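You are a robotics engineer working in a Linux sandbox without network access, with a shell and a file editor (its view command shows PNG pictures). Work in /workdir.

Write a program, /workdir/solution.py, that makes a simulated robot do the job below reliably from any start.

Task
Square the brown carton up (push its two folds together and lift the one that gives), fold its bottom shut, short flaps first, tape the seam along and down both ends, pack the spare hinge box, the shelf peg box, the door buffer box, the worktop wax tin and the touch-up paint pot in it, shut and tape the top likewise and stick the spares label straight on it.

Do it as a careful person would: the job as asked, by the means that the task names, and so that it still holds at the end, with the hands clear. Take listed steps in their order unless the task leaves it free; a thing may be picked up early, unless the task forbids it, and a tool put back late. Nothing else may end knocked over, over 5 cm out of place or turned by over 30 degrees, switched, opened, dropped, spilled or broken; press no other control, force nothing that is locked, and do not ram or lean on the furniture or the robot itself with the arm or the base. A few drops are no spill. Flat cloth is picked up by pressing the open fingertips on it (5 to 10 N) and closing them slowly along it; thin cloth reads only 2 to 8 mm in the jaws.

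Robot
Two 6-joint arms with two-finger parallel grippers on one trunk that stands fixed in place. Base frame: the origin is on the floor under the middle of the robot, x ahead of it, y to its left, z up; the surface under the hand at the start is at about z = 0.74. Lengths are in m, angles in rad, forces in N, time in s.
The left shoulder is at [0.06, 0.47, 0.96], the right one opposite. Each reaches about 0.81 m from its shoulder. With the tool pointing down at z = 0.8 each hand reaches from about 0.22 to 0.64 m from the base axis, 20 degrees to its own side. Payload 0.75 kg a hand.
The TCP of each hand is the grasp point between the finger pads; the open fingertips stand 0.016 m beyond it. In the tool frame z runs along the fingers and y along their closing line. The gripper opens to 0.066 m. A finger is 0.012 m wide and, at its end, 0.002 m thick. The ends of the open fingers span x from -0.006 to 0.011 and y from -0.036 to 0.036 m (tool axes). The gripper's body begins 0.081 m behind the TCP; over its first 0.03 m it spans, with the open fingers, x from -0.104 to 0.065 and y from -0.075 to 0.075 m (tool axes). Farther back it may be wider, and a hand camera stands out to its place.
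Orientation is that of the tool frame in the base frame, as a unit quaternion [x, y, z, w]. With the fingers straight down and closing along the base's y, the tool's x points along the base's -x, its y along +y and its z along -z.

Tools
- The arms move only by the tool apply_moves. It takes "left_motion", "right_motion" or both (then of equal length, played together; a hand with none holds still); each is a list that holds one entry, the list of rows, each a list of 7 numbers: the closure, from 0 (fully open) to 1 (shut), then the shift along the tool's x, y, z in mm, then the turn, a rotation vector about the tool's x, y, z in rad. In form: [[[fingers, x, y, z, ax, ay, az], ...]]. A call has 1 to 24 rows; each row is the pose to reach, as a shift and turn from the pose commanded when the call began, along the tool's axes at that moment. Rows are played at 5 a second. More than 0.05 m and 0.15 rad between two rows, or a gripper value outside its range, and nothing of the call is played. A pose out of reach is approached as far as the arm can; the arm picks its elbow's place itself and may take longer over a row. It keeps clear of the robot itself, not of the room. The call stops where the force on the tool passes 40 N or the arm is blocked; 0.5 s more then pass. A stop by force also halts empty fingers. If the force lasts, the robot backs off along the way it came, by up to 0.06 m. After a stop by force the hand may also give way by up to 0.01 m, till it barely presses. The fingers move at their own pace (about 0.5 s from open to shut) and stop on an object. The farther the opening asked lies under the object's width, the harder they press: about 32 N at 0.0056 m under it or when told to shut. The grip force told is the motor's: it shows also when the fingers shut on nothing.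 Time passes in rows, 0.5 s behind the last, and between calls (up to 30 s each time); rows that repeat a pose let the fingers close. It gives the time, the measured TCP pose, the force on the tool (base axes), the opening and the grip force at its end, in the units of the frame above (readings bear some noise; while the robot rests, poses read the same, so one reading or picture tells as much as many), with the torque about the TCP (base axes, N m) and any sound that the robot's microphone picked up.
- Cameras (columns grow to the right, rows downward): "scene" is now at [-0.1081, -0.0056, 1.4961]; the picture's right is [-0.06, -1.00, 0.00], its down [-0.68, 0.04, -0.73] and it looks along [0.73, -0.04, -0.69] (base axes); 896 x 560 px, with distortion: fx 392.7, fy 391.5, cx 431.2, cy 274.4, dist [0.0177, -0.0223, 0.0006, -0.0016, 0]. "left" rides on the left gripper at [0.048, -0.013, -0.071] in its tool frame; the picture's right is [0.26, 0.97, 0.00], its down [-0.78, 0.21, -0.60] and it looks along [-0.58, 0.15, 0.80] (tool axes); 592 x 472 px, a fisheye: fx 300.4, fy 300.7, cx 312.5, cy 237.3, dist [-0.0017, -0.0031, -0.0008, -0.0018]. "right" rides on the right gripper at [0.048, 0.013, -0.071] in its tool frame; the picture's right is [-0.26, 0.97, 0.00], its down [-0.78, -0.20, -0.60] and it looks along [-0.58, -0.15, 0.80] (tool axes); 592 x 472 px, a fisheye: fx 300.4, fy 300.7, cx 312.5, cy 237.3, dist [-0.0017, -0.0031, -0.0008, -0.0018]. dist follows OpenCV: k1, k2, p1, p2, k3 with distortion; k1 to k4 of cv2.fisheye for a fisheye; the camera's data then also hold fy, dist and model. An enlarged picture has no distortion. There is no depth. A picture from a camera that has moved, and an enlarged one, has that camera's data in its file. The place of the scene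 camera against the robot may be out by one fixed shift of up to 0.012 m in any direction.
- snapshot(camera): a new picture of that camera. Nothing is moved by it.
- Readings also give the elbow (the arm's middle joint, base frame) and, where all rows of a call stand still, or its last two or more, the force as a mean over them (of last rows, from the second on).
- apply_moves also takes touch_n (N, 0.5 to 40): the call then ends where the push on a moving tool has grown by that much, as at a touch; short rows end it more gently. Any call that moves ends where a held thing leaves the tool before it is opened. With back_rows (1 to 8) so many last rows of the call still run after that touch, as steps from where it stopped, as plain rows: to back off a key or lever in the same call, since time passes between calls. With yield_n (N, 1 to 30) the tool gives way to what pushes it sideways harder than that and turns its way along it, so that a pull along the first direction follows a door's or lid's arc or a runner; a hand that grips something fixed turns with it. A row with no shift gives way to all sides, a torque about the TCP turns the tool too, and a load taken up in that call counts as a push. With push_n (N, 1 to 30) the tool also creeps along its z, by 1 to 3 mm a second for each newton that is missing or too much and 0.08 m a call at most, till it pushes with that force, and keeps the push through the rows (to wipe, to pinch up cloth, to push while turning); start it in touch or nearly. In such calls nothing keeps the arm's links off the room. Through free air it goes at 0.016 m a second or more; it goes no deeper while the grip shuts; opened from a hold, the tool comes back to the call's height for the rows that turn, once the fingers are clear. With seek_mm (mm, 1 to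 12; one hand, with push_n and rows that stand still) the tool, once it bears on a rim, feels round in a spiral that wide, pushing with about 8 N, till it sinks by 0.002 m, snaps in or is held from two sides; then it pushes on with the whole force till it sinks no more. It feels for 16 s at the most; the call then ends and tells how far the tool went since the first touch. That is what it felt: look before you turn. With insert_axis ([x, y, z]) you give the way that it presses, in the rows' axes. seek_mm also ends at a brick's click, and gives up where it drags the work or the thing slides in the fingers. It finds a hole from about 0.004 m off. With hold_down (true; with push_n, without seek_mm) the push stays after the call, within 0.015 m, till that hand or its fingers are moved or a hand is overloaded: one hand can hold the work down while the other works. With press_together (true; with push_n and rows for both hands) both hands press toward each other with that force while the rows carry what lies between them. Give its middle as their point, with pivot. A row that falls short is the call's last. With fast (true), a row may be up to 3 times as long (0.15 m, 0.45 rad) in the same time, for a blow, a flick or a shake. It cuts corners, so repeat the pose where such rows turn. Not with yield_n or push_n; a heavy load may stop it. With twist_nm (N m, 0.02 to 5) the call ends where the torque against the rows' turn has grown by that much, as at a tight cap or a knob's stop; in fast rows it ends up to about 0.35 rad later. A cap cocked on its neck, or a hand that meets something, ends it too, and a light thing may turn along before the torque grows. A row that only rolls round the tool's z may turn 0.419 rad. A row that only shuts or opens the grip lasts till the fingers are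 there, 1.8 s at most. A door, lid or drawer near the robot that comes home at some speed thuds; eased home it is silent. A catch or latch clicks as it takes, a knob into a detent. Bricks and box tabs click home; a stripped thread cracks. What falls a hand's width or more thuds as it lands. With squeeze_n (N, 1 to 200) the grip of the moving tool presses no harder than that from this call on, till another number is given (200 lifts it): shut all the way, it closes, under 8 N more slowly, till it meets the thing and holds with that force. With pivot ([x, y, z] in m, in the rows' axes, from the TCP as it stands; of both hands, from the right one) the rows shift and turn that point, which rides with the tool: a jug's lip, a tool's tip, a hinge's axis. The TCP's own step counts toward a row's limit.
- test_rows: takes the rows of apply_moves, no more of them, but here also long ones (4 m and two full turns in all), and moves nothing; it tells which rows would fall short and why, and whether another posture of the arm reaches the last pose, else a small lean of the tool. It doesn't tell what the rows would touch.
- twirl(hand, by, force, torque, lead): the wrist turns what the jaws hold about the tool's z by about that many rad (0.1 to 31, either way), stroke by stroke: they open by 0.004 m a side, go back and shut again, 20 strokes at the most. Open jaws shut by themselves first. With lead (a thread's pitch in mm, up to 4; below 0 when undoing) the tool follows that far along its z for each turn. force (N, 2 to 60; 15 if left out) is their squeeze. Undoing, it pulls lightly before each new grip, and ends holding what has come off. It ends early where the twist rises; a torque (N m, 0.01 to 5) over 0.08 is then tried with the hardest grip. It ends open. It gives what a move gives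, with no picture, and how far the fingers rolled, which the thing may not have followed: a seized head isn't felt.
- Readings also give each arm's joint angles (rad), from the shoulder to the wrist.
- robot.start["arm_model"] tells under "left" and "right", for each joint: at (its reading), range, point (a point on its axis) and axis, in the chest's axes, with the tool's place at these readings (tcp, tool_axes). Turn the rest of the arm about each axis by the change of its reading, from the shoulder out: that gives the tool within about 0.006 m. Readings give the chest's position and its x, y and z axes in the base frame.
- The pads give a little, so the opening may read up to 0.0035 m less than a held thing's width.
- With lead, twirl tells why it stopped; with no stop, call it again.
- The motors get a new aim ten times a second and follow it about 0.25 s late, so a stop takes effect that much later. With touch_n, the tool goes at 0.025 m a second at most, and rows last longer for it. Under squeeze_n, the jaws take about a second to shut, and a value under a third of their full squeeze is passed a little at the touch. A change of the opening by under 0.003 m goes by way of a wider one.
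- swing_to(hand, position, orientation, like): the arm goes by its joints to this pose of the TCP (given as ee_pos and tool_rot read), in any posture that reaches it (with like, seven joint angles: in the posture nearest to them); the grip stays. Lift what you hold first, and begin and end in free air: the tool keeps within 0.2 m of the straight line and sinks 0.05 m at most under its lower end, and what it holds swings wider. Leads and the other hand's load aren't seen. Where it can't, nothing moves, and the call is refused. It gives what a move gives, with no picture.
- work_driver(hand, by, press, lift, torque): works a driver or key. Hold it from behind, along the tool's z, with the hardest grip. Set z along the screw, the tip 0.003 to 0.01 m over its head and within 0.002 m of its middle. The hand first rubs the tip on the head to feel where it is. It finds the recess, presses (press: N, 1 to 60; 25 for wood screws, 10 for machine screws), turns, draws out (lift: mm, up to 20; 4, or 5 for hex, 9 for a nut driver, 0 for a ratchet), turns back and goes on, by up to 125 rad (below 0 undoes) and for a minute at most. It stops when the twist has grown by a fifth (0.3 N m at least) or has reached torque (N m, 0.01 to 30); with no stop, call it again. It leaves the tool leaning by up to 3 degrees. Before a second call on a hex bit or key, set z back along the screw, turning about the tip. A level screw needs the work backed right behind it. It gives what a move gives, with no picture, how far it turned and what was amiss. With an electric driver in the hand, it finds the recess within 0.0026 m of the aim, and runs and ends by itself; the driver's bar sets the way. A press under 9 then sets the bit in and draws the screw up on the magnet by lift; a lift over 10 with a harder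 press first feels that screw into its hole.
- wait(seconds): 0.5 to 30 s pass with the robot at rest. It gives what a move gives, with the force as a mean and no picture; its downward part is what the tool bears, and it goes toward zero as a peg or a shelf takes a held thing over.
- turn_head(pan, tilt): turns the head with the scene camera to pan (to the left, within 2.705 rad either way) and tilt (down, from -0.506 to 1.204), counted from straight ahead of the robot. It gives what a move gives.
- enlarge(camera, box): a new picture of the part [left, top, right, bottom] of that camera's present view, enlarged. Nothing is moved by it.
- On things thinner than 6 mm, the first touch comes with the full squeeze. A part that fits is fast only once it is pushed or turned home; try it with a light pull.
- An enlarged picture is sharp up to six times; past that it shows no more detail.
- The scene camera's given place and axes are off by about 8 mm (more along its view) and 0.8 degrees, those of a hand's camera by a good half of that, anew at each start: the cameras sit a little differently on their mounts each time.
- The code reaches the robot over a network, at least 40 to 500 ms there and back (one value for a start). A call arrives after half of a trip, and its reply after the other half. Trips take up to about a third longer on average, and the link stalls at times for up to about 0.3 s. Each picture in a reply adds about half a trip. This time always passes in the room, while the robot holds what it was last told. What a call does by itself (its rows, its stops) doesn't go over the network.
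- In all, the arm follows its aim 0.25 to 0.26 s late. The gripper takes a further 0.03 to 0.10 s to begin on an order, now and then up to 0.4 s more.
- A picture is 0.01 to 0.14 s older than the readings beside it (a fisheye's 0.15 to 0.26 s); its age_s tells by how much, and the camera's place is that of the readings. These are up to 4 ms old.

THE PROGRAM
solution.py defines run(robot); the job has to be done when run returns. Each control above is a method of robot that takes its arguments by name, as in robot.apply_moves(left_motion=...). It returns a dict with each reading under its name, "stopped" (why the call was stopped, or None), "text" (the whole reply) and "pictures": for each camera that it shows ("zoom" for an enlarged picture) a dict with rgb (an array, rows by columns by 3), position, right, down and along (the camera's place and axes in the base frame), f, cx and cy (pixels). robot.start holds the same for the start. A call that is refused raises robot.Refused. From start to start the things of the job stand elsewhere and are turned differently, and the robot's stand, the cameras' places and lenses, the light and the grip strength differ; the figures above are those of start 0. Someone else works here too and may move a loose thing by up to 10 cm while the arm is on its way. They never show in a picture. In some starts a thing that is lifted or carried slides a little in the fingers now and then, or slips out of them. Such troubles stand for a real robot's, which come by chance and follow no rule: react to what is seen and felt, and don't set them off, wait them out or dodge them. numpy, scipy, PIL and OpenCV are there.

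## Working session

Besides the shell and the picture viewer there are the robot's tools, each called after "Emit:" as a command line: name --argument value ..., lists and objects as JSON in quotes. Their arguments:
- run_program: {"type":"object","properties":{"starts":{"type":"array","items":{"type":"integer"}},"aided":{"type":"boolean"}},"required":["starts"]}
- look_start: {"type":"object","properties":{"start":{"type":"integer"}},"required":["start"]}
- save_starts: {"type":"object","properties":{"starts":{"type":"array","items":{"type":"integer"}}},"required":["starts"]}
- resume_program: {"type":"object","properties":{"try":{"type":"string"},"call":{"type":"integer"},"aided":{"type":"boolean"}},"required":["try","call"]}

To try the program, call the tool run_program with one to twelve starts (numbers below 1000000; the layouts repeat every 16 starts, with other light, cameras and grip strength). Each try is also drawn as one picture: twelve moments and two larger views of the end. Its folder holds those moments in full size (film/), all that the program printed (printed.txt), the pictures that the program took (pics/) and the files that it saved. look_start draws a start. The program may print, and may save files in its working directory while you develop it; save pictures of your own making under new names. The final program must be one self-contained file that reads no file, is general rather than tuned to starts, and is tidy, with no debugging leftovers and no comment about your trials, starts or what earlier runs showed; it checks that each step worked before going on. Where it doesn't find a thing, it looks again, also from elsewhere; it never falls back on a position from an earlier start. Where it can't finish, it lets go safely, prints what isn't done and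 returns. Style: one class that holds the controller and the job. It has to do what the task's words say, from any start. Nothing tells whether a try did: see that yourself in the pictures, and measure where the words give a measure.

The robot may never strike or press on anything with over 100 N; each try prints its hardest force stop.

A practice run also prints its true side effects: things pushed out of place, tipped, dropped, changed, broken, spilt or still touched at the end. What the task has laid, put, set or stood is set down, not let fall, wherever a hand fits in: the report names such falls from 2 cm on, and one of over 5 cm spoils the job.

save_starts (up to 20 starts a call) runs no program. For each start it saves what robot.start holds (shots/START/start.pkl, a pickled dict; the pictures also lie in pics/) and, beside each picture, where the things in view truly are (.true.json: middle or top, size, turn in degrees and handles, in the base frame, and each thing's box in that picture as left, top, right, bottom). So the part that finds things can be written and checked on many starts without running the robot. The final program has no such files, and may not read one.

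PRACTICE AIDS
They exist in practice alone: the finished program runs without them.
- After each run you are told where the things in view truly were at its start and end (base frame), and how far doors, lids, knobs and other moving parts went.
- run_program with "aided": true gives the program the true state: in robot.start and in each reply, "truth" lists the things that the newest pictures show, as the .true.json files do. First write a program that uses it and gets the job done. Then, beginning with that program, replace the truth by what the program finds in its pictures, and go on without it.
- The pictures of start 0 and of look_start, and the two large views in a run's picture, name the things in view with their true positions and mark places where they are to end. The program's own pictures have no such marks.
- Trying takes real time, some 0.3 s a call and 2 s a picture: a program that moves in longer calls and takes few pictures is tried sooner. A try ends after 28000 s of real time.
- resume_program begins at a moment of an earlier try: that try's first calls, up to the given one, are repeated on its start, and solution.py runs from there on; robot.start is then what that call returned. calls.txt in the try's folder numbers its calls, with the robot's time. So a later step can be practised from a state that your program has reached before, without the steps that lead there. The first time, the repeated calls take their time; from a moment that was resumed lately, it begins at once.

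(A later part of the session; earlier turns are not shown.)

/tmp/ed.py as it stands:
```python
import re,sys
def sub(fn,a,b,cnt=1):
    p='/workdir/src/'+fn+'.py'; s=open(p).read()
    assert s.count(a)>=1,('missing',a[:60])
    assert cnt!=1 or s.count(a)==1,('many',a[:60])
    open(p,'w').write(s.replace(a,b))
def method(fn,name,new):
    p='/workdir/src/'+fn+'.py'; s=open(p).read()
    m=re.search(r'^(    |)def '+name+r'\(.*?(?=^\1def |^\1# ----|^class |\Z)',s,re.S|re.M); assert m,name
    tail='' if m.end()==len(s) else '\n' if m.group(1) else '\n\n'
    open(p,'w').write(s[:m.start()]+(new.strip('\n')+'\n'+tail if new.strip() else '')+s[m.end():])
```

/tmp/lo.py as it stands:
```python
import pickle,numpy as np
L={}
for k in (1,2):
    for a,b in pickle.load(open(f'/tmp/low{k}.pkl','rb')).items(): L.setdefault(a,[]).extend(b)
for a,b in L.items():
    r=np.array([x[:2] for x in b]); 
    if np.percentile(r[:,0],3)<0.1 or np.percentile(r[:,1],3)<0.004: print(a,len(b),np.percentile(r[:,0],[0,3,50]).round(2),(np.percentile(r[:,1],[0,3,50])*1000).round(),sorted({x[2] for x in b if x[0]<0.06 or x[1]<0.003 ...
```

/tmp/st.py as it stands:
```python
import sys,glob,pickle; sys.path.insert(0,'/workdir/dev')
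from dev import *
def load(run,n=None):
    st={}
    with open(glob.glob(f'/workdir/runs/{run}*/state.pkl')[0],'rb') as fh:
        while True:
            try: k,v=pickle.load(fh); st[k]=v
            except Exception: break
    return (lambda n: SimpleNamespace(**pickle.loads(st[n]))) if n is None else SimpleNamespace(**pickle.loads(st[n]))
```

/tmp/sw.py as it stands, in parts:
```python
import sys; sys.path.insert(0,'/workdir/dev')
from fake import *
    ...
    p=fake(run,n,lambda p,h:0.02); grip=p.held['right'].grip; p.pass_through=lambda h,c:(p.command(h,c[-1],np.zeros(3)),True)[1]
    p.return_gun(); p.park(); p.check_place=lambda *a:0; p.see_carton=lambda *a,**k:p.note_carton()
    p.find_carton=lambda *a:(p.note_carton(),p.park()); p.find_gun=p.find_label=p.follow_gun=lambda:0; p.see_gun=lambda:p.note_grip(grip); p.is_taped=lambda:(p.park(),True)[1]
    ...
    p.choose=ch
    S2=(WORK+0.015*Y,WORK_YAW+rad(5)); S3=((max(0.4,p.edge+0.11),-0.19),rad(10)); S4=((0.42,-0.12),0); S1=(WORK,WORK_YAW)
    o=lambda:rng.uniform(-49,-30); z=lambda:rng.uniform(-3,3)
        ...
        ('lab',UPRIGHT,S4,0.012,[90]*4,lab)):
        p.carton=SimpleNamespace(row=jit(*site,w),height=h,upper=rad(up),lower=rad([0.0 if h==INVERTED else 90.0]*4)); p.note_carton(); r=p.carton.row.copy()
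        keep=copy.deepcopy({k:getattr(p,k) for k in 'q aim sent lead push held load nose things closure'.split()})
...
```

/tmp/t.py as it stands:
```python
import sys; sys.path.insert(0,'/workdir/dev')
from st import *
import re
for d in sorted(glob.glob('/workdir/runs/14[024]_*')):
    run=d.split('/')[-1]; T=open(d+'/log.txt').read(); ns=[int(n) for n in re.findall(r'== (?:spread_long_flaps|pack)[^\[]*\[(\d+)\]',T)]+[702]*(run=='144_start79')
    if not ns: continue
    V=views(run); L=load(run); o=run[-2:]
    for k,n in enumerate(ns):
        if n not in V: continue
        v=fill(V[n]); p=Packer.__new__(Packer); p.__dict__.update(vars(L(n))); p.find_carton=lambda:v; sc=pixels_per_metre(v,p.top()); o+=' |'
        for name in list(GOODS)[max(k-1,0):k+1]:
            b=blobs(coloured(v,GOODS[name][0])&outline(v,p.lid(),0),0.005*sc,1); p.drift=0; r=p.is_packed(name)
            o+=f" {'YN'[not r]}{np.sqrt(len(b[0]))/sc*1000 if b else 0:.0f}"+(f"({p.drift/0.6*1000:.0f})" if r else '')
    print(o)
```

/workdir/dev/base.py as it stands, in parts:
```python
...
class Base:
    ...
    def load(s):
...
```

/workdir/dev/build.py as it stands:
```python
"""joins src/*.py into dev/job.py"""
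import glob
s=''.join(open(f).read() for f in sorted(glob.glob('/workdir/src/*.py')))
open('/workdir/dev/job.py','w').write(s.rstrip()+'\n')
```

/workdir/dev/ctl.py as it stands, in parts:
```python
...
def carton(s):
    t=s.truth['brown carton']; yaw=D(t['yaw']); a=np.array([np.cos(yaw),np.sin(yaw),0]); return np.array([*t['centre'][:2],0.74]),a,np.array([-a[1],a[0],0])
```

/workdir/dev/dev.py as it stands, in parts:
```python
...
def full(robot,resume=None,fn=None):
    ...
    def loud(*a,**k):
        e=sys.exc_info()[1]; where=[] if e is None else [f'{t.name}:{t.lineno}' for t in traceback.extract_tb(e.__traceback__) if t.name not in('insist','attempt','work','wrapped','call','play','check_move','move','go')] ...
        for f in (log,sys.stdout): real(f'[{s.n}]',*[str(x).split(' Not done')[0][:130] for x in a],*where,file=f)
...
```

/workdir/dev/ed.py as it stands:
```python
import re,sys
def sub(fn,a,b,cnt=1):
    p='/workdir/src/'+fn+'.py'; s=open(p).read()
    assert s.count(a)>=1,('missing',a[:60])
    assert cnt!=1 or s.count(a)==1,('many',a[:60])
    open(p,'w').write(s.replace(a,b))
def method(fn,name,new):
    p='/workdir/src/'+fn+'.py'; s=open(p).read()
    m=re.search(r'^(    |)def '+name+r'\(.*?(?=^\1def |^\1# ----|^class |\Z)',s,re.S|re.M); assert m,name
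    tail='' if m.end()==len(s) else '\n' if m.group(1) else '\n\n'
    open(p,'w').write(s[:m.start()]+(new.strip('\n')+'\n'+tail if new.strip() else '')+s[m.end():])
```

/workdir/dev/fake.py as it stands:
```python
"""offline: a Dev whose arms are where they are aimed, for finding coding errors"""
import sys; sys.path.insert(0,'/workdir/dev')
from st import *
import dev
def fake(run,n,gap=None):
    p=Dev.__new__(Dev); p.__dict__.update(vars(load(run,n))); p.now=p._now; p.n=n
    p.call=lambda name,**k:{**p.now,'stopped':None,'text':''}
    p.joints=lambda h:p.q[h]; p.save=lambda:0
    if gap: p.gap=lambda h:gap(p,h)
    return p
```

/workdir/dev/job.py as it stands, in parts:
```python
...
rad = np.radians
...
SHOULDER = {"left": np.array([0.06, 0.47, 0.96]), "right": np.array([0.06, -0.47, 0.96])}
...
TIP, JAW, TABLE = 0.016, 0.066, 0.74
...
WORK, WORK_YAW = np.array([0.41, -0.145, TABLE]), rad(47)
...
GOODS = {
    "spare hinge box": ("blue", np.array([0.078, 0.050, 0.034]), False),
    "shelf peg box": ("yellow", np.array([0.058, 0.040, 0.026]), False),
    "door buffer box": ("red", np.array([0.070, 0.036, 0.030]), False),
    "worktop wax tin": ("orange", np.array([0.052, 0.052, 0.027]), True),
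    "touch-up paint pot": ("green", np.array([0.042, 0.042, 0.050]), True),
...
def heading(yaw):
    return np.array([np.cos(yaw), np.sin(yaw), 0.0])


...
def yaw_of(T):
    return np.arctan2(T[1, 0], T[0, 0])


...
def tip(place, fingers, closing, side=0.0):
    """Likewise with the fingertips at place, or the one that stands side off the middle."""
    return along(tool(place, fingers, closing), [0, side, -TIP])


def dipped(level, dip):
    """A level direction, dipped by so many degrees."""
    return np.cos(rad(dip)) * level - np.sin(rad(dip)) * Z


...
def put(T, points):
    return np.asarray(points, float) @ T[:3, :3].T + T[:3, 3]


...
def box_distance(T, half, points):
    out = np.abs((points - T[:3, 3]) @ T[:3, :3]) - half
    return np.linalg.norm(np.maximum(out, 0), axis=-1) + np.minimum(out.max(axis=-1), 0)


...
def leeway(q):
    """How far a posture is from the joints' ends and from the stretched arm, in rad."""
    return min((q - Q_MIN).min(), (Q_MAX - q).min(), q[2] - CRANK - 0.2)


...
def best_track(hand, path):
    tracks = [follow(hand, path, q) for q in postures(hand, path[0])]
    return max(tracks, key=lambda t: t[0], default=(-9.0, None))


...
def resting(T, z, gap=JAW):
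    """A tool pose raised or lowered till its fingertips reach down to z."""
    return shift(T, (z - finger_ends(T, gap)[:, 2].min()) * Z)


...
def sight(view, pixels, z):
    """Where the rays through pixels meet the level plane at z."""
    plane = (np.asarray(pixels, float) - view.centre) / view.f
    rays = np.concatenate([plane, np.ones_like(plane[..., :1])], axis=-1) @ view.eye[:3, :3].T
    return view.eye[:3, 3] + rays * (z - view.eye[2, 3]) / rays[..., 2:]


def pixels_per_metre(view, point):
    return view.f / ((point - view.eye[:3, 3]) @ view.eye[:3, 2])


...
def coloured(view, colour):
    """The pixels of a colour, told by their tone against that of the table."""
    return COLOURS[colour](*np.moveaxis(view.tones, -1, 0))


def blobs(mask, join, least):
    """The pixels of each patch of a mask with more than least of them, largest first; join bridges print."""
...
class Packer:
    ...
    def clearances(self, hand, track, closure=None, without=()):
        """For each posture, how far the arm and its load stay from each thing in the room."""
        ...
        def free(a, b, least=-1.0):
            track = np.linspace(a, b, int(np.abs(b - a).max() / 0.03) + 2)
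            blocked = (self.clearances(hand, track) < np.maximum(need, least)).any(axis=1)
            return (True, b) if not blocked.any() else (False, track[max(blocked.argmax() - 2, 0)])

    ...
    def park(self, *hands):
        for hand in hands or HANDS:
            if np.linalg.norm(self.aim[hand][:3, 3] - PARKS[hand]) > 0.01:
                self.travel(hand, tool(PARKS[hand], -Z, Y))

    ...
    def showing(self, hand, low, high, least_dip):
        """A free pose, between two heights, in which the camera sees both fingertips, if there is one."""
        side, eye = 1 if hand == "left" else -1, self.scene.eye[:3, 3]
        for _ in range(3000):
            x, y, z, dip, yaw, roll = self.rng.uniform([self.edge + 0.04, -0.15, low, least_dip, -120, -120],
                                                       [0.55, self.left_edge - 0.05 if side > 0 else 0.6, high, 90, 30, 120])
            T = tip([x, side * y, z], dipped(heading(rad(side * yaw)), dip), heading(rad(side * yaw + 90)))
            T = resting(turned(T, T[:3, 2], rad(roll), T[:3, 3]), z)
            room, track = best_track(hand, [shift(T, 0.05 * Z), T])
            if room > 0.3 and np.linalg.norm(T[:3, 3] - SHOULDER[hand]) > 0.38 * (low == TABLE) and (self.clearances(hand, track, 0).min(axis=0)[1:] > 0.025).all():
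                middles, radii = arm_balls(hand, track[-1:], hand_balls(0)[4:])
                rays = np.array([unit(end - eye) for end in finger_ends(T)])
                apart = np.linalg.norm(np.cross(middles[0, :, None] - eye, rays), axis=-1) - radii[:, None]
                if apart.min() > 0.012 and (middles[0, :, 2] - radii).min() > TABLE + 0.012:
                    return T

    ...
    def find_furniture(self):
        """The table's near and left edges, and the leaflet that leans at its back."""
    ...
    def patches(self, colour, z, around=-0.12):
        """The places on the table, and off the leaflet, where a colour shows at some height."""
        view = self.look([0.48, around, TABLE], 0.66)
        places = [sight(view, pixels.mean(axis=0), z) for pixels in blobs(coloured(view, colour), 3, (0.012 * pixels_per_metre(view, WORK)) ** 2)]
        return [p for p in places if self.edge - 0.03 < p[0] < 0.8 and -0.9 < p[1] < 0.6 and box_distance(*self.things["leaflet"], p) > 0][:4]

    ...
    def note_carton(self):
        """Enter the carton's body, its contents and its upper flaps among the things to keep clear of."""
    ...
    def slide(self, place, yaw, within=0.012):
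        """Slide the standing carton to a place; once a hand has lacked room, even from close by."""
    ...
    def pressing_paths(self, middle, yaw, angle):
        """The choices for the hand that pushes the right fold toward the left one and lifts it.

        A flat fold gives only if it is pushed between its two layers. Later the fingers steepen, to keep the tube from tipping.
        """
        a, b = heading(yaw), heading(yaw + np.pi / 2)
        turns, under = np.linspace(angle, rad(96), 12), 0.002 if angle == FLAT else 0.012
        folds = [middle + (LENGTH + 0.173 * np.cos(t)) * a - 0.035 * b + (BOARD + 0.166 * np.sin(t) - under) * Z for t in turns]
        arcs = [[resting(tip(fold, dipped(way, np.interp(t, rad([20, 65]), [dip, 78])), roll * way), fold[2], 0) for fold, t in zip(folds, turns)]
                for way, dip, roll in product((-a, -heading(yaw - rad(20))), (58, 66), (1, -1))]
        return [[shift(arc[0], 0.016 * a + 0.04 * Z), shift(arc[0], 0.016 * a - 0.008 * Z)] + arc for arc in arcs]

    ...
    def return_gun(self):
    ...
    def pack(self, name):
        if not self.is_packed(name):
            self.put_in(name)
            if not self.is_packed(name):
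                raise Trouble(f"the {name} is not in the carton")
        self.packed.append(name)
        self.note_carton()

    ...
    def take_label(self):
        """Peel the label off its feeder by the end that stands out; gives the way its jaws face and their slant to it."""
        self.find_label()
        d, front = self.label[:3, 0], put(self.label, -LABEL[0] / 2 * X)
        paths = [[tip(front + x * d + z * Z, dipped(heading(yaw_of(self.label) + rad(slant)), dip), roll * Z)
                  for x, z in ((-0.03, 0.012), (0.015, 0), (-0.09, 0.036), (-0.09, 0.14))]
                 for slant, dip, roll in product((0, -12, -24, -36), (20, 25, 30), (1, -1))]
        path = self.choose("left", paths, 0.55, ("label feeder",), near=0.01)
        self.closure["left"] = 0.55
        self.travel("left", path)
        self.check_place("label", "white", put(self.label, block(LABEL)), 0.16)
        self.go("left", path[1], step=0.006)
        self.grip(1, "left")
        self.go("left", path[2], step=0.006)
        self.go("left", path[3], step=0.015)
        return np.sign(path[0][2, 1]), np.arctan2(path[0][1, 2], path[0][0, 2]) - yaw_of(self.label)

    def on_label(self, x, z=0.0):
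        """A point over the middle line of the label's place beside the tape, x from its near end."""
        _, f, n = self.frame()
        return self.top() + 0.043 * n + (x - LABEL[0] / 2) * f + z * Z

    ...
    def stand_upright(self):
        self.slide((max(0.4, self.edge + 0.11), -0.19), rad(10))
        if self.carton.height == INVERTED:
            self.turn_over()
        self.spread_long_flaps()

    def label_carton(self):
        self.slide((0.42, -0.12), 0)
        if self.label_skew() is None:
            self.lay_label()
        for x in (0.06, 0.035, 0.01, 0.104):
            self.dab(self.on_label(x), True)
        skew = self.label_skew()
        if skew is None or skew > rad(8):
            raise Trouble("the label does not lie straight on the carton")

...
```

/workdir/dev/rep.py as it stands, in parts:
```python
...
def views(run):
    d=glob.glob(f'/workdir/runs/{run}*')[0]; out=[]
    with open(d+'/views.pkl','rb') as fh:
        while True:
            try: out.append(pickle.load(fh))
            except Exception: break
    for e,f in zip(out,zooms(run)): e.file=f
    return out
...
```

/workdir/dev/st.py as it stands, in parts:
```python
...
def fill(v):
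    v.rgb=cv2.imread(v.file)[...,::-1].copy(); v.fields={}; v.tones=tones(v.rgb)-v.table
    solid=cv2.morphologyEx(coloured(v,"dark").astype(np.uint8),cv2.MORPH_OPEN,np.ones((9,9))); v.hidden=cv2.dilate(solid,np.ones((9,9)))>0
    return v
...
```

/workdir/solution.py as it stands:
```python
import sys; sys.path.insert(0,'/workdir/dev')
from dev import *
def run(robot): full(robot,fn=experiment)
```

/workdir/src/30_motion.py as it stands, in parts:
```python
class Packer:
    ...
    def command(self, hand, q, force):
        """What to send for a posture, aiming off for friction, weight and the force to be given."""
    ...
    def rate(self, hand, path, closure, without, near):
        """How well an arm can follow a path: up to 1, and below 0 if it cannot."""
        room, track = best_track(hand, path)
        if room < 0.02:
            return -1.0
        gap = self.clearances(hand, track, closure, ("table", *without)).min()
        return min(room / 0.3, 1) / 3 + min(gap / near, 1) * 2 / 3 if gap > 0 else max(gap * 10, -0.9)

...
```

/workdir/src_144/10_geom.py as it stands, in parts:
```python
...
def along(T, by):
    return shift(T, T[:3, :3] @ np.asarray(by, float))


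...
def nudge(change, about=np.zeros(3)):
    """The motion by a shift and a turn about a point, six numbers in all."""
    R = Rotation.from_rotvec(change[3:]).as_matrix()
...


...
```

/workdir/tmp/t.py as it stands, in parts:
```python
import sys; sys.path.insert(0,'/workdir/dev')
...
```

```bash
cd /workdir; python3 - <<'EOF'
s=open('/tmp/t.py').read()
s=s.replace("    V=views(run); L=load(run); o=run[-2:]","    try: V=views(run)\n    except IndexError: continue\n    L=load(run); o=run[-2:]")
open('/tmp/t.py','w').write(s)
s=open('/tmp/sw.py').read()
s=s.replace("    p.return_gun(); p.park();","    p.cramped=False; T,h=p.things['leaflet']; p.things['leaflet']=(along(along(T,[-0.1,0,-0.13])@nudge(np.r_[0,0,0,rad(20)*Y]),[0.1,0,0.15]),np.array([0.1,h[1],0.16]))\n    p.return_gun(); p.park();")
open('/tmp/sw.py','w').write(s)
EOF
export OMP_NUM_THREADS=1; (python3 /tmp/sw.py 1 4 > /tmp/sw1.txt 2>&1 &) ; python3 /tmp/t.py; grep -n "^def nudge" -A5 src/10_geom.py
```

```text
48 | N0 | Y45(-1) N0 | Y41(-1) N0 | Y43(-1) N0 | Y45(-0) N0 | Y39(-1)
50 | N0 | Y40(-4) N0 | Y41(2) N0 | Y43(0) N0 | Y46(-1) N0 | Y41(-3)
52 | N0 | Y41(-2) N0 | Y40(-0) N0 | Y45(-4) N0 | Y43(3) N0 | Y34(0)
54 | N0 | Y39(-5) N0 | Y38(-2) N0 | Y42(1) N0 | Y45(-1) N0 | Y34(-2)
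55 | N0 | Y45(1) N0 | Y43(-1) N0 | Y48(-3) N0 | Y45(0) N0 | Y41(0)
56 | N0 | Y40(-5) N0 | Y40(1) N0 | Y44(1) N0 | Y45(-1) N0 | Y34(-0)
57 | N0 | Y40(-5) N0 | Y38(-1) N0 | Y46(-4) N0 | Y46(2) N0 | Y42(-1)
58 | N0 | Y43(-2) N0 | Y41(-2) N0 | Y45(-3) N0 | Y43(1) N0 | Y39(-1)
60 | N0 | Y42(-5) N0 | Y39(-1) N0 | Y48(-3) N0 | Y41(0) N0 | Y42(3)
61 | N0 | Y42(1) N0 | Y43(-3) N0 | Y45(-2) N0 | Y44(-3) N0 | Y34(2)
62 | N0 | Y40(-8) N0 | Y38(-1) N0 | Y42(3) N0 | Y40(-2) N0 | Y34(1)
65 | N0 | Y43(-3) N0 | Y40(-1) N0 | Y46(-0) N0 | Y46(3) N0 | Y40(-0)
67 | N0 | Y40(-7) N0 | Y38(-2) N0 | Y45(-0) N0 | Y43(-1) N0 | Y39(5)
68 | N0 | Y38(-7) N0 | Y38(0) N0 | Y45(-1) N0 | Y46(2) N0 | Y35(1)
69 | N0 | Y40(-3) N0 | Y41(0) N0 | Y46(1) N0 | Y46(-0) N0 | Y42(-2)
71 | N0 | Y44(-2) N0 | Y41(-2) N0 | Y48(0) N0 | Y45(0) N0 | Y41(0)
72 | N0 | Y40(-4) N0 | Y41(1) N0 | Y44(1) N2 | Y46(-0) N0 | Y42(-2)
75 | N0 | Y41(-2) N0 | Y40(-3) N0 | Y45(4) N0 | Y40(0) N0 | Y39(0)
76 | N0 | Y39(-4) N0 | Y38(-3) N0 | Y45(-2) N0 | Y40(2) N0 | Y41(0)
78 | N0 | Y42(-3) N0 | Y39(-1) N0 | Y43(1) N0 | Y40(-1) N0 | Y34(2)
79 | N0 | Y39(-9) N0 | Y38(3) N0 | Y44(1) N2 | Y45(-1) N0 | Y33(1)
72:def nudge(change, about=np.zeros(3)):
73-    """The motion by a shift and a turn about a point, six numbers in all."""
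74-    R = Rotation.from_rotvec(change[3:]).as_matrix()
75-    return pose(about + change[:3] - R @ about, R)
76-
77-
```

```bash
cd /workdir; export OMP_NUM_THREADS=1; python3 /tmp/sw.py 2 3 > /tmp/sw2.txt 2>&1; while pgrep -f sw.py >/dev/null; do sleep 2; done; cat /tmp/sw1.txt /tmp/sw2.txt | sort -k2,2 | cut -c1-220; python3 /tmp/lo.py
```

```text
76 loU [ 4. -8.] [ 4. 92.] [ 88. -32.  88. -33.] the left hand has no room for its work 32/48 room 0.36 label feeder -0 at 10/11 ['<lambda>', 'slide', 'pinch', 'ch']
76 loU [-7. -5.] [ 4. 89.] [ 88. -46.  88. -41.] the left hand has no room for its work 32/48 room 0.36 label feeder -0 at 10/11 ['<lambda>', 'slide', 'pinch', 'ch']
48 shI [23.  5.] [ 5. 87.] [-1. -1.  2. -2.] the right hand has no room for its work 0/2 room -0.06 ['shut_short_flaps', 'crease', 'ch', 'choose']
65 shI [13. 15.] [ 8. 92.] [ 0. -1.  2.  2.] the right hand has no room for its work 0/2 room -0.02 ['shut_short_flaps', 'crease', 'ch', 'choose']
72 shI [10. 18.] [ 8. 86.] [ 1. -3. -3. -1.] the right hand has no room for its work 0/2 room -0.03 ['shut_short_flaps', 'crease', 'ch', 'choose']
48 turn [ 4. -5.] [-3. 84.] [90 90 90 90] the left hand has no room for its work 3/8 room 0.37 label feeder -0 at 0/34 ['turn_over', 'pinch', 'ch', 'choose']
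58 turn [-6.  4.] [ 4. 84.] [90 90 90 90] no free way for the right hand  ['turn_over', '<lambda>', 'park', 'travel']
('sl', 'pinch', 'left') 112 [0.02 0.04 0.31] [ 4.  4. 15.] ['48', '61', '69', '71', '72', '76', '78', '79']
('shU', 'pinch', 'right') 100 [0.05 0.06 0.06] [ 7.  7. 75.] ['65', '67', '72']
('loU', 'shut_long_flaps', 'left') 112 [0.25 0.28 0.33] [ 1.  2. 14.] ['50', '54', '57', '69', '72', '76', '78']
('loU', 'pinch', 'left') 110 [0.06 0.09 0.31] [ 3.  4. 12.] ['68']
('loU', 'pinch', 'right') 110 [0.03 0.04 0.1 ] [ 4. 14. 75.] ['48', '50', '54', '57', '58', '61', '65', '67', '68', '69', '78']
```

```bash
cd /workdir; cat src/10_geom.py; awk 'length>140' dev/job.py | wc -l; awk '{print length}' dev/job.py | sort -n | tail -3
```

```text
class Trouble(Exception):
    """A step did not work."""


class NoRoom(Trouble):
    """No way was found to do a step; nothing has moved."""


class Slip(Trouble):
    """What a hand held has left it."""


# ---- poses (4 x 4 matrices) ----

def unit(v):
    return np.asarray(v, float) / np.linalg.norm(v)


def heading(yaw):
    return np.array([np.cos(yaw), np.sin(yaw), 0.0])


def wrap(angle, period=2 * np.pi):
    return (angle + period / 2) % period - period / 2


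def pose(place, axes=np.eye(3)):
    T = np.eye(4)
    T[:3, :3], T[:3, 3] = axes, place
    return T


def flat(place, yaw):
    return pose(place, Rotation.from_rotvec(yaw * Z).as_matrix())


def yaw_of(T):
    return np.arctan2(T[1, 0], T[0, 0])


def tool(place, fingers, closing):
    """The tool with its TCP at place, from the way the fingers point and close."""
    z = unit(fingers)
    y = unit(closing - z * (closing @ z))
    return pose(place, np.column_stack([np.cross(y, z), y, z]))


def tip(place, fingers, closing, side=0.0):
    """Likewise with the fingertips at place, or the one that stands side off the middle."""
    return along(tool(place, fingers, closing), [0, side, -TIP])


def dipped(level, dip):
    """A level direction, dipped by so many degrees."""
    return np.cos(rad(dip)) * level - np.sin(rad(dip)) * Z


def shift(T, by):
    return pose(T[:3, 3] + by, T[:3, :3])


def along(T, by):
    return shift(T, T[:3, :3] @ np.asarray(by, float))


def turned(T, axis, angle, about):
    R = Rotation.from_rotvec(axis * angle).as_matrix()
    return pose(about + R @ (T[:3, 3] - about), R @ T[:3, :3])


def nudge(change, about=np.zeros(3)):
    """The motion by a shift and a turn about a point, six numbers in all."""
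    R = Rotation.from_rotvec(change[3:]).as_matrix()
    return pose(about + change[:3] - R @ about, R)


def put(T, points):
    return np.asarray(points, float) @ T[:3, :3].T + T[:3, 3]


def inverse(T):
    return np.linalg.inv(T)


def turn_between(A, B):
    return Rotation.from_matrix(B[:3, :3] @ A[:3, :3].T).as_rotvec()


def between(A, B, t):
    R = Rotation.from_rotvec(turn_between(A, B) * t).as_matrix()
    return pose(A[:3, 3] * (1 - t) + B[:3, 3] * t, R @ A[:3, :3])


def steps(A, B, step, turn):
    far = np.linalg.norm(A[:3, 3] - B[:3, 3]) / step
    return max(1, int(np.ceil(max(far, np.linalg.norm(turn_between(A, B)) / turn) - 1e-6)))


def box_distance(T, half, points):
    out = np.abs((points - T[:3, 3]) @ T[:3, :3]) - half
    return np.linalg.norm(np.maximum(out, 0), axis=-1) + np.minimum(out.max(axis=-1), 0)


# ---- arm kinematics ----

def links(hand, q):
    """Elbow, wrist, forearm axes and tool axes for one or many sets of joint angles."""
    q = np.asarray(q)
    upper = Rotation.from_euler("ZY", q[..., :2]).as_matrix()
    fore = Rotation.from_euler("ZY", np.stack([q[..., 0], q[..., 1] + q[..., 2] - np.pi / 2], -1)).as_matrix()
    elbow = SHOULDER[hand] + upper @ [0.06, 0, 0.3]
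    axes = fore @ Rotation.from_euler("XYX", q[..., 3:]).as_matrix() @ FLANGE
    return elbow, elbow + FORE * fore[..., 0], fore, axes


def forward(hand, q):
    _, wrist, _, axes = links(hand, q)
    return pose(wrist + HAND * axes[:, 2], axes)


def postures(hand, T):
    """The two sets of joint angles that give a tool pose; none if it is too far."""
    w = T[:3, 3] - HAND * T[:3, 2] - SHOULDER[hand]
    d = np.linalg.norm(w)
    if not 0.05 < d < UPPER + FORE - 1e-4:
        return []
    q0 = np.arctan2(w[1], w[0])
    q1 = np.arccos(w[2] / d) - np.arccos((UPPER ** 2 + d * d - FORE ** 2) / (2 * UPPER * d)) - CRANK
    q2 = np.pi - np.arccos((UPPER ** 2 + FORE ** 2 - d * d) / (2 * UPPER * FORE)) + CRANK
    c0, s0, c, s = np.cos(q0), np.sin(q0), np.sin(q1 + q2), -np.cos(q1 + q2)
    M = np.array([[c0 * c, s0 * c, -s], [-s0, c0, 0], [c0 * s, s0 * s, c]]) @ T[:3, :3] @ FLANGE.T
    bend = np.arccos(np.clip(M[0, 0], -1, 1))
    return [np.array([q0, q1, q2, np.arctan2(k * M[1, 0], -k * M[2, 0]), k * bend,
                      np.arctan2(k * M[0, 1], k * M[0, 2])]) for k in (1, -1)]


def nearest_posture(hand, T, q):
    """The posture for a tool pose with the wrist bent the same way as in q, if there is one."""
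    return (postures(hand, T) or [None, None])[int(q[4] < 0)]


def leeway(q):
    """How far a posture is from the joints' ends and from the stretched arm, in rad."""
    return min((q - Q_MIN).min(), (Q_MAX - q).min(), q[2] - CRANK - 0.2)


def follow(hand, path, q):
    """The postures along a path of poses, from q on, and their least leeway."""
    track, least = [q], leeway(q)
    for A, B in zip(path, path[1:]):
        n = steps(A, B, 0.04, 0.15)
        for i in range(1, n + 1):
            q = nearest_posture(hand, between(A, B, i / n) if i < n else B, track[-1])
            if q is None:
                return -9.0, np.array(track)
            least = min(least, leeway(q), 0.9 - np.abs(q - track[-1]).max())
            track.append(q)
    return least, np.array(track)


def best_track(hand, path):
    tracks = [follow(hand, path, q) for q in postures(hand, path[0])]
    return max(tracks, key=lambda t: t[0], default=(-9.0, None))


def levers(hand, q, point):
    """Rows that turn a force at point into the torque on each joint."""
    elbow, wrist, fore, axes = links(hand, q)
    pitch = fore[:, 1] * np.cos(q[3]) + fore[:, 2] * np.sin(q[3])
    pivots = np.array([SHOULDER[hand], SHOULDER[hand], elbow, wrist, wrist, wrist])
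    return np.cross([Z, fore[:, 1], fore[:, 1], fore[:, 0], pitch, axes[:, 2]], point - pivots)


def sag(hand, q):
    """How far the arm's own weight bends each joint."""
    elbow, wrist, _, axes = links(hand, q)
    out = heading(q[0])
    e, w = (elbow - SHOULDER[hand]) @ out, (wrist - SHOULDER[hand]) @ out
    p = w + HAND * axes[:, 2] @ out
    lift = levers(hand, q, wrist + HAND * axes[:, 2])[:, 2]
    return np.array([0, 0.0195 * w + 0.022 * e + 0.0136 * p, 0.021 * (w - e) + 0.008 * (p - e),
                     -0.044 * lift[3], -0.025 * lift[4], 0])


def hand_balls(closure):
    """The gripper as balls (x, y, z, radius) in the tool frame."""
    g = JAW / 2 * (1 - closure)
    pairs = [(0.002, g + 0.002, 0.009, 0.007), (0.002, g + 0.007, -0.012, 0.012), (0, g + 0.012, -0.035, 0.018),
             (0, g + 0.014, -0.062, 0.024), (0, 0.047, -0.108, 0.031)]
    middle = [(0, 0, -0.11, 0.036), (0.05, 0, -0.08, 0.017), (-0.05, 0, -0.125, 0.022), (-0.083, 0, -0.108, 0.03),
              (0, 0, -0.155, 0.036), (0, 0, -HAND, 0.042)]
    return np.array([(x, k * y, z, r) for x, y, z, r in pairs for k in (1, -1)] + middle)


def finger_ends(T, gap=JAW):
    return put(T, np.vstack([(FINGER[:4] + gap / 2 * Y) * [1, side, 1] for side in (1, -1)]))


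def resting(T, z, gap=JAW):
    """A tool pose raised or lowered till its fingertips reach down to z."""
    return shift(T, (z - finger_ends(T, gap)[:, 2].min()) * Z)


def arm_balls(hand, q, balls):
    """Middles and radii of the arm's balls for many postures, given those that ride with the tool."""
    elbow, wrist, _, axes = links(hand, q)
    riding = wrist[:, None] + (balls[:, :3] + HAND * Z) @ axes.transpose(0, 2, 1)
    fore = elbow[:, None] + np.array([0, 0.2, 0.4, 0.6, 0.8])[:, None] * (wrist - elbow)[:, None]
    return np.concatenate([riding, fore], axis=1), np.r_[balls[:, 3], 0.055, 0.045, 0.04, 0.04, 0.04]

4
146
146
164
```

```bash
cd /workdir; cat > /tmp/e1.py <<'EOF'
import sys; sys.path.insert(0,'/workdir/dev')
from ed import *
sub('90_job','self.slide((0.42, -0.12), 0)','self.slide((0.42, -0.13), 0)')
sub('90_job','-0.19), rad(10))','-0.195), rad(10))')
sub('40_eyes','''            if room > 0.3 and np.linalg.norm(T[:3, 3] - SHOULDER[hand]) > 0.38 * (low == TABLE) and (self.clearances(hand, track, 0).min(axis=0)[1:] > 0.025).all():
''','''            stretched = low > TABLE or np.linalg.norm(T[:3, 3] - SHOULDER[hand]) > 0.38
            if room > 0.3 and stretched and self.clearances(hand, track, 0)[:, 1:].min() > 0.025:
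''')
sub('40_eyes','''        places = [sight(view, pixels.mean(axis=0), z) for pixels in blobs(coloured(view, colour), 3, (0.012 * pixels_per_metre(view, WORK)) ** 2)]
''','''        least = (0.012 * pixels_per_metre(view, WORK)) ** 2
        places = [sight(view, pixels.mean(axis=0), z) for pixels in blobs(coloured(view, colour), 3, least)]
''')
sub('60_carton','''        arcs = [[resting(tip(fold, dipped(way, np.interp(t, rad([20, 65]), [dip, 78])), roll * way), fold[2], 0) for fold, t in zip(folds, turns)]
                for way, dip, roll in''','''        arcs = [[resting(tip(fold, dipped(way, np.interp(t, rad([20, 65]), [dip, 78])), roll * way), fold[2], 0)
                 for fold, t in zip(folds, turns)] for way, dip, roll in''')
EOF
python3 /tmp/e1.py; python3 dev/build.py; awk 'length>138 {print NR": "$0}' dev/job.py; sed -i 's/-0.19),rad(10)); S4=((0.42,-0.12),0)/-0.195),rad(10)); S4=((0.42,-0.13),0)/; s/^        p.carton=SimpleNamespace/        if len(sys.argv)>3 and tag not in sys.argv[3:]: continue\n        p.carton=SimpleNamespace/' /tmp/sw.py; export OMP_NUM_THREADS=1; time (python3 /tmp/sw.py 1 3 loI turn spr sl loU lab > /tmp/sw1.txt 2>&1 & python3 /tmp/sw.py 2 3 loI turn spr sl loU lab > /tmp/sw2.txt 2>&1; wait); cat /tmp/sw1.txt /tmp/sw2.txt | sort -k2,2 | cut -c1-220; python3 /tmp/lo.py
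```

```text
833:             if all(q is not None and leeway(q) > 0.02 for q in (a, b)) and free(a, b, 0.012)[0] and free(start, a)[0] and free(b, goal)[0]:
1060:         return [p for p in places if self.edge - 0.03 < p[0] < 0.8 and -0.9 < p[1] < 0.6 and box_distance(*self.things["leaflet"], p) > 0][:4]
72 lab [ 6. -8.] [ 4. 86.] [90 90 90 90] the left hand cannot reach [ 0.38 -0.1    ['lab', 'lay_label', 'insist', 'bring_label']
Once more, because the left hand cannot reach [ 0.38 -0.1   0.98].
Once more, because the left hand cannot reach [ 0.38 -0.1   0.98].
('turn', 'pinch', 'right') 96 [0.06 0.1  0.48] [ 3.  8. 31.] ['58']
('sl', 'pinch', 'left') 96 [0.03 0.04 0.32] [ 4.  4. 15.] ['50', '58', '61', '75', '76', '79']
('loU', 'shut_long_flaps', 'left') 96 [0.26 0.28 0.34] [ 1.  2. 17.] ['54', '57', '68', '72', '76']
('loU', 'pinch', 'right') 96 [0.02 0.03 0.09] [ 4. 15. 75.] ['48', '54', '57', '58', '61', '67', '68', '69', '72', '75', '76', '78', '79']
real	2m10.725s
user	4m14.238s
sys	0m0.697s
```

```bash
cd /workdir; cat > /tmp/t.py <<'EOF'
import sys; sys.path.insert(0,'/workdir/dev')
from fake import *
import re
RUNS=['142_start48','144_start65','142_start50','144_start67','144_start68','144_start69','142_start54','144_start71','144_start72','142_start57','142_start58','144_start75','144_start76','142_start61','144_start78','144_start79']
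for run in RUNS:
    n=int(re.findall(r'== see_gun  \[(\d+)\]',open(f'/workdir/runs/{run}/log.txt').read())[0]); p=fake(run,n,lambda p,h:0.02)
    p.pass_through=lambda h,c:(p.command(h,c[-1],np.zeros(3)),True)[1]; p.return_gun(); p.park()
    for g in GOODS: p.things.pop(g,None)
    p.carton=SimpleNamespace(row=np.array([0.42,-0.12,0,np.pi/2]),height=UPRIGHT,upper=rad([90]*4),lower=rad([90]*4)); p.note_carton()
    d, front = p.label[:3, 0], put(p.label, -LABEL[0] / 2 * X)
    print(run[-2:],p.label[:2,3].round(2),round(np.degrees(yaw_of(p.label))),[[round(float(max(p.rate('left',[tip(front + x * d + z * Z, dipped(heading(yaw_of(p.label) + rad(slant)), dip), roll * Z) for x, z in ((-0.03, 0.012), (0.015, 0), (-0.09, 0.036), (-0.09, 0.14))],0.55,('label feeder',),0.01) for dip in (20,25,30))),2) for slant in (0,-12,-24,-36)] for roll in (1,-1)])
for y,yaw in product((-0.11,-0.125,-0.14),(-8,-4,0,4)):
    p.carton.row[1:3]=y,rad(yaw)
    print(y,yaw,[[round(float(best_track('left',[tip(p.on_label(x, z), dipped(heading(p.carton.row[2] + rad(slant)), dip), roll * Z) for x, z, dip in ((0.024, 0.12, 30), (0.024, 0.07, 30), (0.018, 0.045, 28), (0.015, 0.025, 25), (0.015, 0.01, 22))])[0]),2) for slant in (0,-12,-24,-36)] for roll in (1,-1)])
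EOF
OMP_NUM_THREADS=1 python3 /tmp/t.py
```

```text
48 [0.45 0.12] 4 [[0.51, 0.56, 0.75, 0.8], [0.51, 0.56, 0.75, 0.8]]
65 [0.63 0.19] -29 [[1.0, 1.0, 1.0, 1.0], [1.0, 1.0, 1.0, 1.0]]
50 [0.65 0.13] 28 [[-1.0, 0.84, 0.98, 1.0], [-1.0, 0.85, 0.98, 1.0]]
67 [0.67 0.2 ] 22 [[0.95, 1.0, 1.0, 1.0], [0.95, 1.0, 1.0, 1.0]]
68 [0.45 0.14] -5 [[0.35, 0.58, 0.75, 0.96], [0.35, 0.58, 0.75, 0.96]]
69 [0.59 0.21] -5 [[1.0, 1.0, 1.0, 1.0], [1.0, 1.0, 1.0, 1.0]]
54 [0.53 0.13] 4 [[1.0, 1.0, 1.0, 1.0], [1.0, 1.0, 1.0, 1.0]]
71 [0.48 0.11] 2 [[0.89, 0.93, 1.0, 1.0], [0.89, 0.93, 1.0, 1.0]]
72 [0.61 0.21] 23 [[1.0, 1.0, 1.0, 1.0], [1.0, 1.0, 1.0, 1.0]]
57 [0.6  0.17] 6 [[1.0, 1.0, 1.0, 1.0], [1.0, 1.0, 1.0, 1.0]]
58 [0.65 0.1 ] -22 [[1.0, 1.0, 1.0, 1.0], [1.0, 1.0, 1.0, 1.0]]
75 [0.64 0.23] 8 [[1.0, 1.0, 1.0, 1.0], [1.0, 1.0, 1.0, 1.0]]
76 [0.48 0.07] -1 [[0.96, 1.0, 1.0, 1.0], [0.97, 1.0, 1.0, 1.0]]
61 [0.61 0.12] -5 [[1.0, 1.0, 1.0, 1.0], [1.0, 1.0, 1.0, 1.0]]
78 [0.57 0.23] 18 [[1.0, 1.0, 1.0, 1.0], [1.0, 1.0, 1.0, 1.0]]
79 [0.54 0.1 ] 8 [[1.0, 1.0, 1.0, 1.0], [1.0, 1.0, 1.0, 1.0]]
-0.11 -8 [[0.34, 0.45, 0.52, 0.54], [0.34, 0.45, 0.52, 0.54]]
-0.11 -4 [[0.29, 0.41, 0.49, 0.55], [0.29, 0.41, 0.49, 0.55]]
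-0.11 0 [[0.24, 0.37, 0.46, 0.53], [0.24, 0.37, 0.46, 0.53]]
-0.11 4 [[0.17, 0.32, 0.43, 0.51], [0.17, 0.32, 0.43, 0.51]]
-0.125 -8 [[0.3, 0.41, 0.49, 0.53], [0.3, 0.41, 0.49, 0.53]]
-0.125 -4 [[0.24, 0.37, 0.46, 0.52], [0.24, 0.37, 0.46, 0.52]]
-0.125 0 [[0.18, 0.32, 0.43, 0.5], [0.18, 0.32, 0.43, 0.5]]
-0.125 4 [[0.1, 0.27, 0.39, 0.47], [0.1, 0.27, 0.39, 0.47]]
-0.14 -8 [[0.24, 0.37, 0.45, 0.5], [0.24, 0.37, 0.45, 0.5]]
-0.14 -4 [[0.18, 0.32, 0.42, 0.49], [0.18, 0.32, 0.42, 0.49]]
-0.14 0 [[0.11, 0.28, 0.39, 0.46], [0.11, 0.28, 0.39, 0.46]]
-0.14 4 [[-9.0, 0.22, 0.35, 0.44], [-9.0, 0.22, 0.35, 0.44]]
```

```bash
cd /workdir; cat > /tmp/e1.py <<'EOF'
import sys; sys.path.insert(0,'/workdir/dev')
from ed import *
sub('80_pack','product((0, -12, -24, -36), (20','product((-12, -24, -36, 0), (20')
sub('30_motion','''            if all(q is not None and leeway(q) > 0.02 for q in (a, b)) and free(a, b, 0.012)[0] and free(start, a)[0] and free(b, goal)[0]:
''','''            reached = all(q is not None and leeway(q) > 0.02 for q in (a, b))
            if reached and free(a, b, 0.012)[0] and free(start, a)[0] and free(b, goal)[0]:
''')
sub('40_eyes','''        return [p for p in places if self.edge - 0.03 < p[0] < 0.8 and -0.9 < p[1] < 0.6 and box_distance(*self.things["leaflet"], p) > 0][:4]
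''','''        places = [p for p in places if self.edge - 0.03 < p[0] < 0.8 and -0.9 < p[1] < 0.6]
        return [p for p in places if box_distance(*self.things["leaflet"], p) > 0][:4]
''')
EOF
python3 /tmp/e1.py; python3 dev/build.py; python3 dev/lint.py u; grep -n -i -E "trial|start [0-9]|run [0-9]|debug|earlier|tried|pickle|open\(|imwrite|truth" dev/job.py; grep -E '^\s*("""|#)' src/20_vision.py | cut -c1-150; cat /tmp/b3.py; export OMP_NUM_THREADS=1; python3 /tmp/sw.py 1 2 lab
```

```text
unused ['run'] ['work']
# ---- pictures ----
    """Where the rays through pixels meet the level plane at z."""
    """The values of an image at pixels; zero outside it."""
    """Logarithms of red over green, of blue over green and of green."""
    """The pixels of a colour, told by their tone against that of the table."""
    """The pixels of each patch of a mask with more than least of them, largest first; join bridges print."""
    """The pixels of a coloured thing with its white stripes and its shaded rim."""
    """The pixels of a coloured lid with the dark print on the paper band under it."""
    """How far a set of pixels reaches in each direction of the compass."""
    """The pose, within doubt of one of the starts, at which convex parts have the outlines seen, and the misfit.
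    """
    """The mask of a convex solid, grown by a margin in metres."""
    """Whether a colour fills what shows of the outline of a solid, and keeps within it."""
    """The pose of a tape gun that lies with its roll near middle, its side plate down (1) or up (-1), and the fit."""
    """Nearness to an edge, faint or strong, as harmonics of the edge's direction."""
    """For short lines in the room (..., 2, 3), how well each lies on an edge of the picture: about 0 to 1."""
    """The parameters, within spread of start, that lay the lines of model best on the picture's edges.
    """
    """Edges cut into short lines."""
    """Which points the camera sees past some parallelograms."""
    """The fingertips that show as dark wedges near where they should: their places on the tool and in the picture."""
    """The errors of both arms' joints and of the camera's place, from fingertips seen and touches on the table."""
# ---- the carton ----
    """The outer and inner faces of the walls, then of the upper and the lower flaps, each far, left, near, right.
    """
    """Model points in the room for each row (x, y, yaw, angle); with no height of its middle, the carton lies."""
    """The edges of the faces, or only some lines on them, that the camera can see."""
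    """Where the carton is, within spread of row, and how well its edges that no arm hides fit there."""
    """What the camera would see of an upper flap's three free edges at some bend."""
    """The best of some bends. A creased flap may stand anywhere; if its edges do not show, it hangs inside its wall."""
    """The best of some bends, by the edges that do not fall on others. A shut flap that shows none is still shut."""
    """The mean support of the lines that no arm hides; few lines count for less."""
import sys; sys.path.insert(0,'/workdir/dev')
from fake import *
import time,re
for run in (32,36,41):
    L=open(f'/workdir/runs/140_start{run}/log.txt').read()
    n=int(re.findall(r'== spread_long_flaps  \[(\d+)\]',L)[0])
    p=fake(f'140_start{run}',n,lambda p,h:p.goods[cur].size[1]-0.0015); p.doubted=np.zeros(3); p.gun_home=p.gun
    p.things["neck"]=(pose([-0.1, 0, 1.2]), np.array([0.08, 0.08, 0.4]))
    p.check_place=lambda *a:0; p.find_good=lambda name:p.goods[name]; p.see_carton=lambda *a,**k:0
    def cb(name): p.park(); p.packed.append(name); p.note_carton()
    p.check_berth=cb
    def route(hand,goal):
        r=Packer.route(p,hand,goal)
        if hand in p.held: print(hand[0],[round(forward(hand,q)[2,3],2) for q in r],end=' ')
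        return r
    p.route=route
    for cur in GOODS: t=time.time(); p.pack(cur); print(cur,round(time.time()-t,1))
```

```bash
cd /workdir; cat > /tmp/b3.py <<'EOF'
import sys; sys.path.insert(0,'/workdir/dev')
from fake import *
import time,re,traceback
RUNS=['142_start48','144_start65','142_start50','144_start67','144_start68','144_start69','142_start54','144_start71','144_start72','142_start57','142_start58','144_start75','144_start76','142_start61','144_start78','144_start79']
k=int(sys.argv[1]); rng=np.random.default_rng(k)
for run in RUNS[k::2]:
    L=open(f'/workdir/runs/{run}/log.txt').read(); t=time.time()
    n=int(re.findall(r'== spread_long_flaps  \[(\d+)\]',L)[0])
    p=fake(run,n,lambda p,h:p.goods[cur].size[1]-0.0015); p.cramped=False; p.pass_through=lambda h,c:(p.command(h,c[-1],np.zeros(3)),True)[1]
    v=fill([v for v in views(run).values() if abs(v.half-0.7)<1e-6][-1]); p.look=lambda *a:v; old=p.things['leaflet']; a=[len(p.patches(c,z)) for c,z in (('tape',0.769),('white',0.815),('blue',0.757))]; p.find_furniture()
    print(run[-2:],((put(p.things['leaflet'][0],[-0.1,0,-0.15])-put(old[0],[-0.1,0,-0.13]))*1000).round(),p.things['leaflet'][0][:3,2].round(2),a,[len(p.patches(c,z)) for c,z in (('tape',0.769),('white',0.815),('blue',0.757))],end=' ')
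    p.carton.row[:3]=max(0.4,p.edge+0.11)+rng.uniform(-0.012,0.012),-0.195+rng.uniform(-0.015,0.005),rad(10+rng.uniform(-5,5)); p.note_carton()
    p.check_place=lambda *a:0; p.find_good=lambda name:p.goods[name]; p.see_carton=lambda *a,**k:0; seen=[]
    def ip(name): p.park(); seen.append(name); return seen.count(name)>1
    p.is_packed=ip
    try:
        for cur in GOODS: p.pack(cur)
    except Trouble as e: print(cur,e,[f'{t.name}' for t in traceback.extract_tb(e.__traceback__)][1:6],end='')
    print(round(time.time()-t))
EOF
export OMP_NUM_THREADS=1; python3 /tmp/b3.py 0 > /tmp/o0.txt 2>&1 & python3 /tmp/b3.py 1; wait; cat /tmp/o0.txt; cp dev/job.py solution.py
```

```text
65 [ 0.  0. -0.] [ 0.33 -0.09  0.94] [1, 3, 3] [1, 3, 3] 1
67 [0. 0. 0.] [0.33 0.08 0.94] [1, 2, 3] [1, 3, 3] 2
69 [ 0.  0. -0.] [0.34 0.03 0.94] [1, 2, 3] [1, 3, 3] 1
71 [ 0.  0. -0.] [0.34 0.07 0.94] [1, 1, 3] [1, 2, 3] 1
57 [0. 0. 0.] [0.34 0.01 0.94] [1, 3, 3] [1, 3, 3] 1
75 [0. 0. 0.] [ 0.34 -0.05  0.94] [1, 2, 3] [1, 2, 3] 2
61 [0. 0. 0.] [ 0.34 -0.01  0.94] [1, 2, 3] [1, 3, 3] 1
79 [0. 0. 0.] [ 0.34 -0.02  0.94] [1, 2, 3] [1, 3, 3] 1
48 [ 0.  0. -0.] [ 0.34 -0.07  0.94] [1, 3, 3] [1, 3, 3] 2
50 [0. 0. 0.] [0.34 0.02 0.94] [1, 3, 3] [1, 3, 3] 2
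68 [0. 0. 0.] [ 0.34 -0.01  0.94] [1, 2, 3] [1, 3, 3] 2
54 [ 0.  0. -0.] [ 0.34 -0.03  0.94] [1, 3, 3] [1, 3, 3] 2
72 [0. 0. 0.] [0.33 0.1  0.94] [1, 2, 3] [1, 3, 3] 2
58 [0. 0. 0.] [ 0.34 -0.04  0.94] [1, 3, 3] [1, 3, 3] 1
76 [0. 0. 0.] [ 0.34 -0.01  0.94] [1, 2, 3] [1, 3, 3] 2
78 [0. 0. 0.] [0.34 0.04 0.94] [1, 2, 3] [1, 3, 3] 1
```

```bash
cd /workdir; cat > /tmp/t.py <<'EOF'
import sys; sys.path.insert(0,'/workdir/dev')
from fake import *
for run in ('144_start67','144_start71','144_start76','144_start78'):
    v=fill([v for v in views(run).values() if abs(v.half-0.7)<1e-6][-1]); p=fake(run,v.n+3); p.look=lambda *a:v
    print(run,np.round(p.patches('white',0.815),2)[:,:2].tolist(),end=' -> '); p.find_furniture(); P=p.patches('white',0.815); print(np.round(P,2)[:,:2].tolist(),p.things['leaflet'][0][:3,3].round(2))
    print([ (sight(v,b.mean(axis=0),0.815)[:2].round(2).tolist(),len(b)) for b in blobs(coloured(v,'white'),3,(0.012*pixels_per_metre(v,WORK))**2)])
EOF
OMP_NUM_THREADS=1 python3 /tmp/t.py
```

```text
144_start67 [[0.67, 0.2], [0.34, 0.14]] -> [[0.67, 0.2], [0.34, 0.14], [0.74, -0.07]] [ 0.91 -0.16  0.85]
[([1.13, -0.12], 144304), ([0.67, 0.2], 1527), ([0.34, 0.14], 103), ([0.74, -0.07], 77)]
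144_start71 [[0.47, 0.11]] -> [[0.47, 0.11], [0.6, -0.27]] [ 0.76 -0.38  0.85]
[([1.03, -0.1], 143419), ([0.47, 0.11], 1860), ([0.53, -1.03], 1647), ([0.6, -0.27], 75)]
144_start76 [[0.48, 0.07], [0.54, 0.27]] -> [[0.48, 0.07], [0.66, -0.22], [0.54, 0.27]] [ 0.8  -0.34  0.85]
[([1.07, -0.11], 167215), ([0.48, 0.07], 2137), ([0.66, -0.22], 84), ([0.54, 0.27], 73), ([0.63, -1.21], 54)]
144_start78 [[0.56, 0.23], [0.43, 0.17]] -> [[0.56, 0.23], [0.43, 0.17], [0.68, 0.01]] [ 0.83 -0.09  0.85]
[([1.08, -0.11], 160964), ([0.56, 0.23], 1915), ([0.43, 0.17], 106), ([0.68, 0.01], 86)]
```

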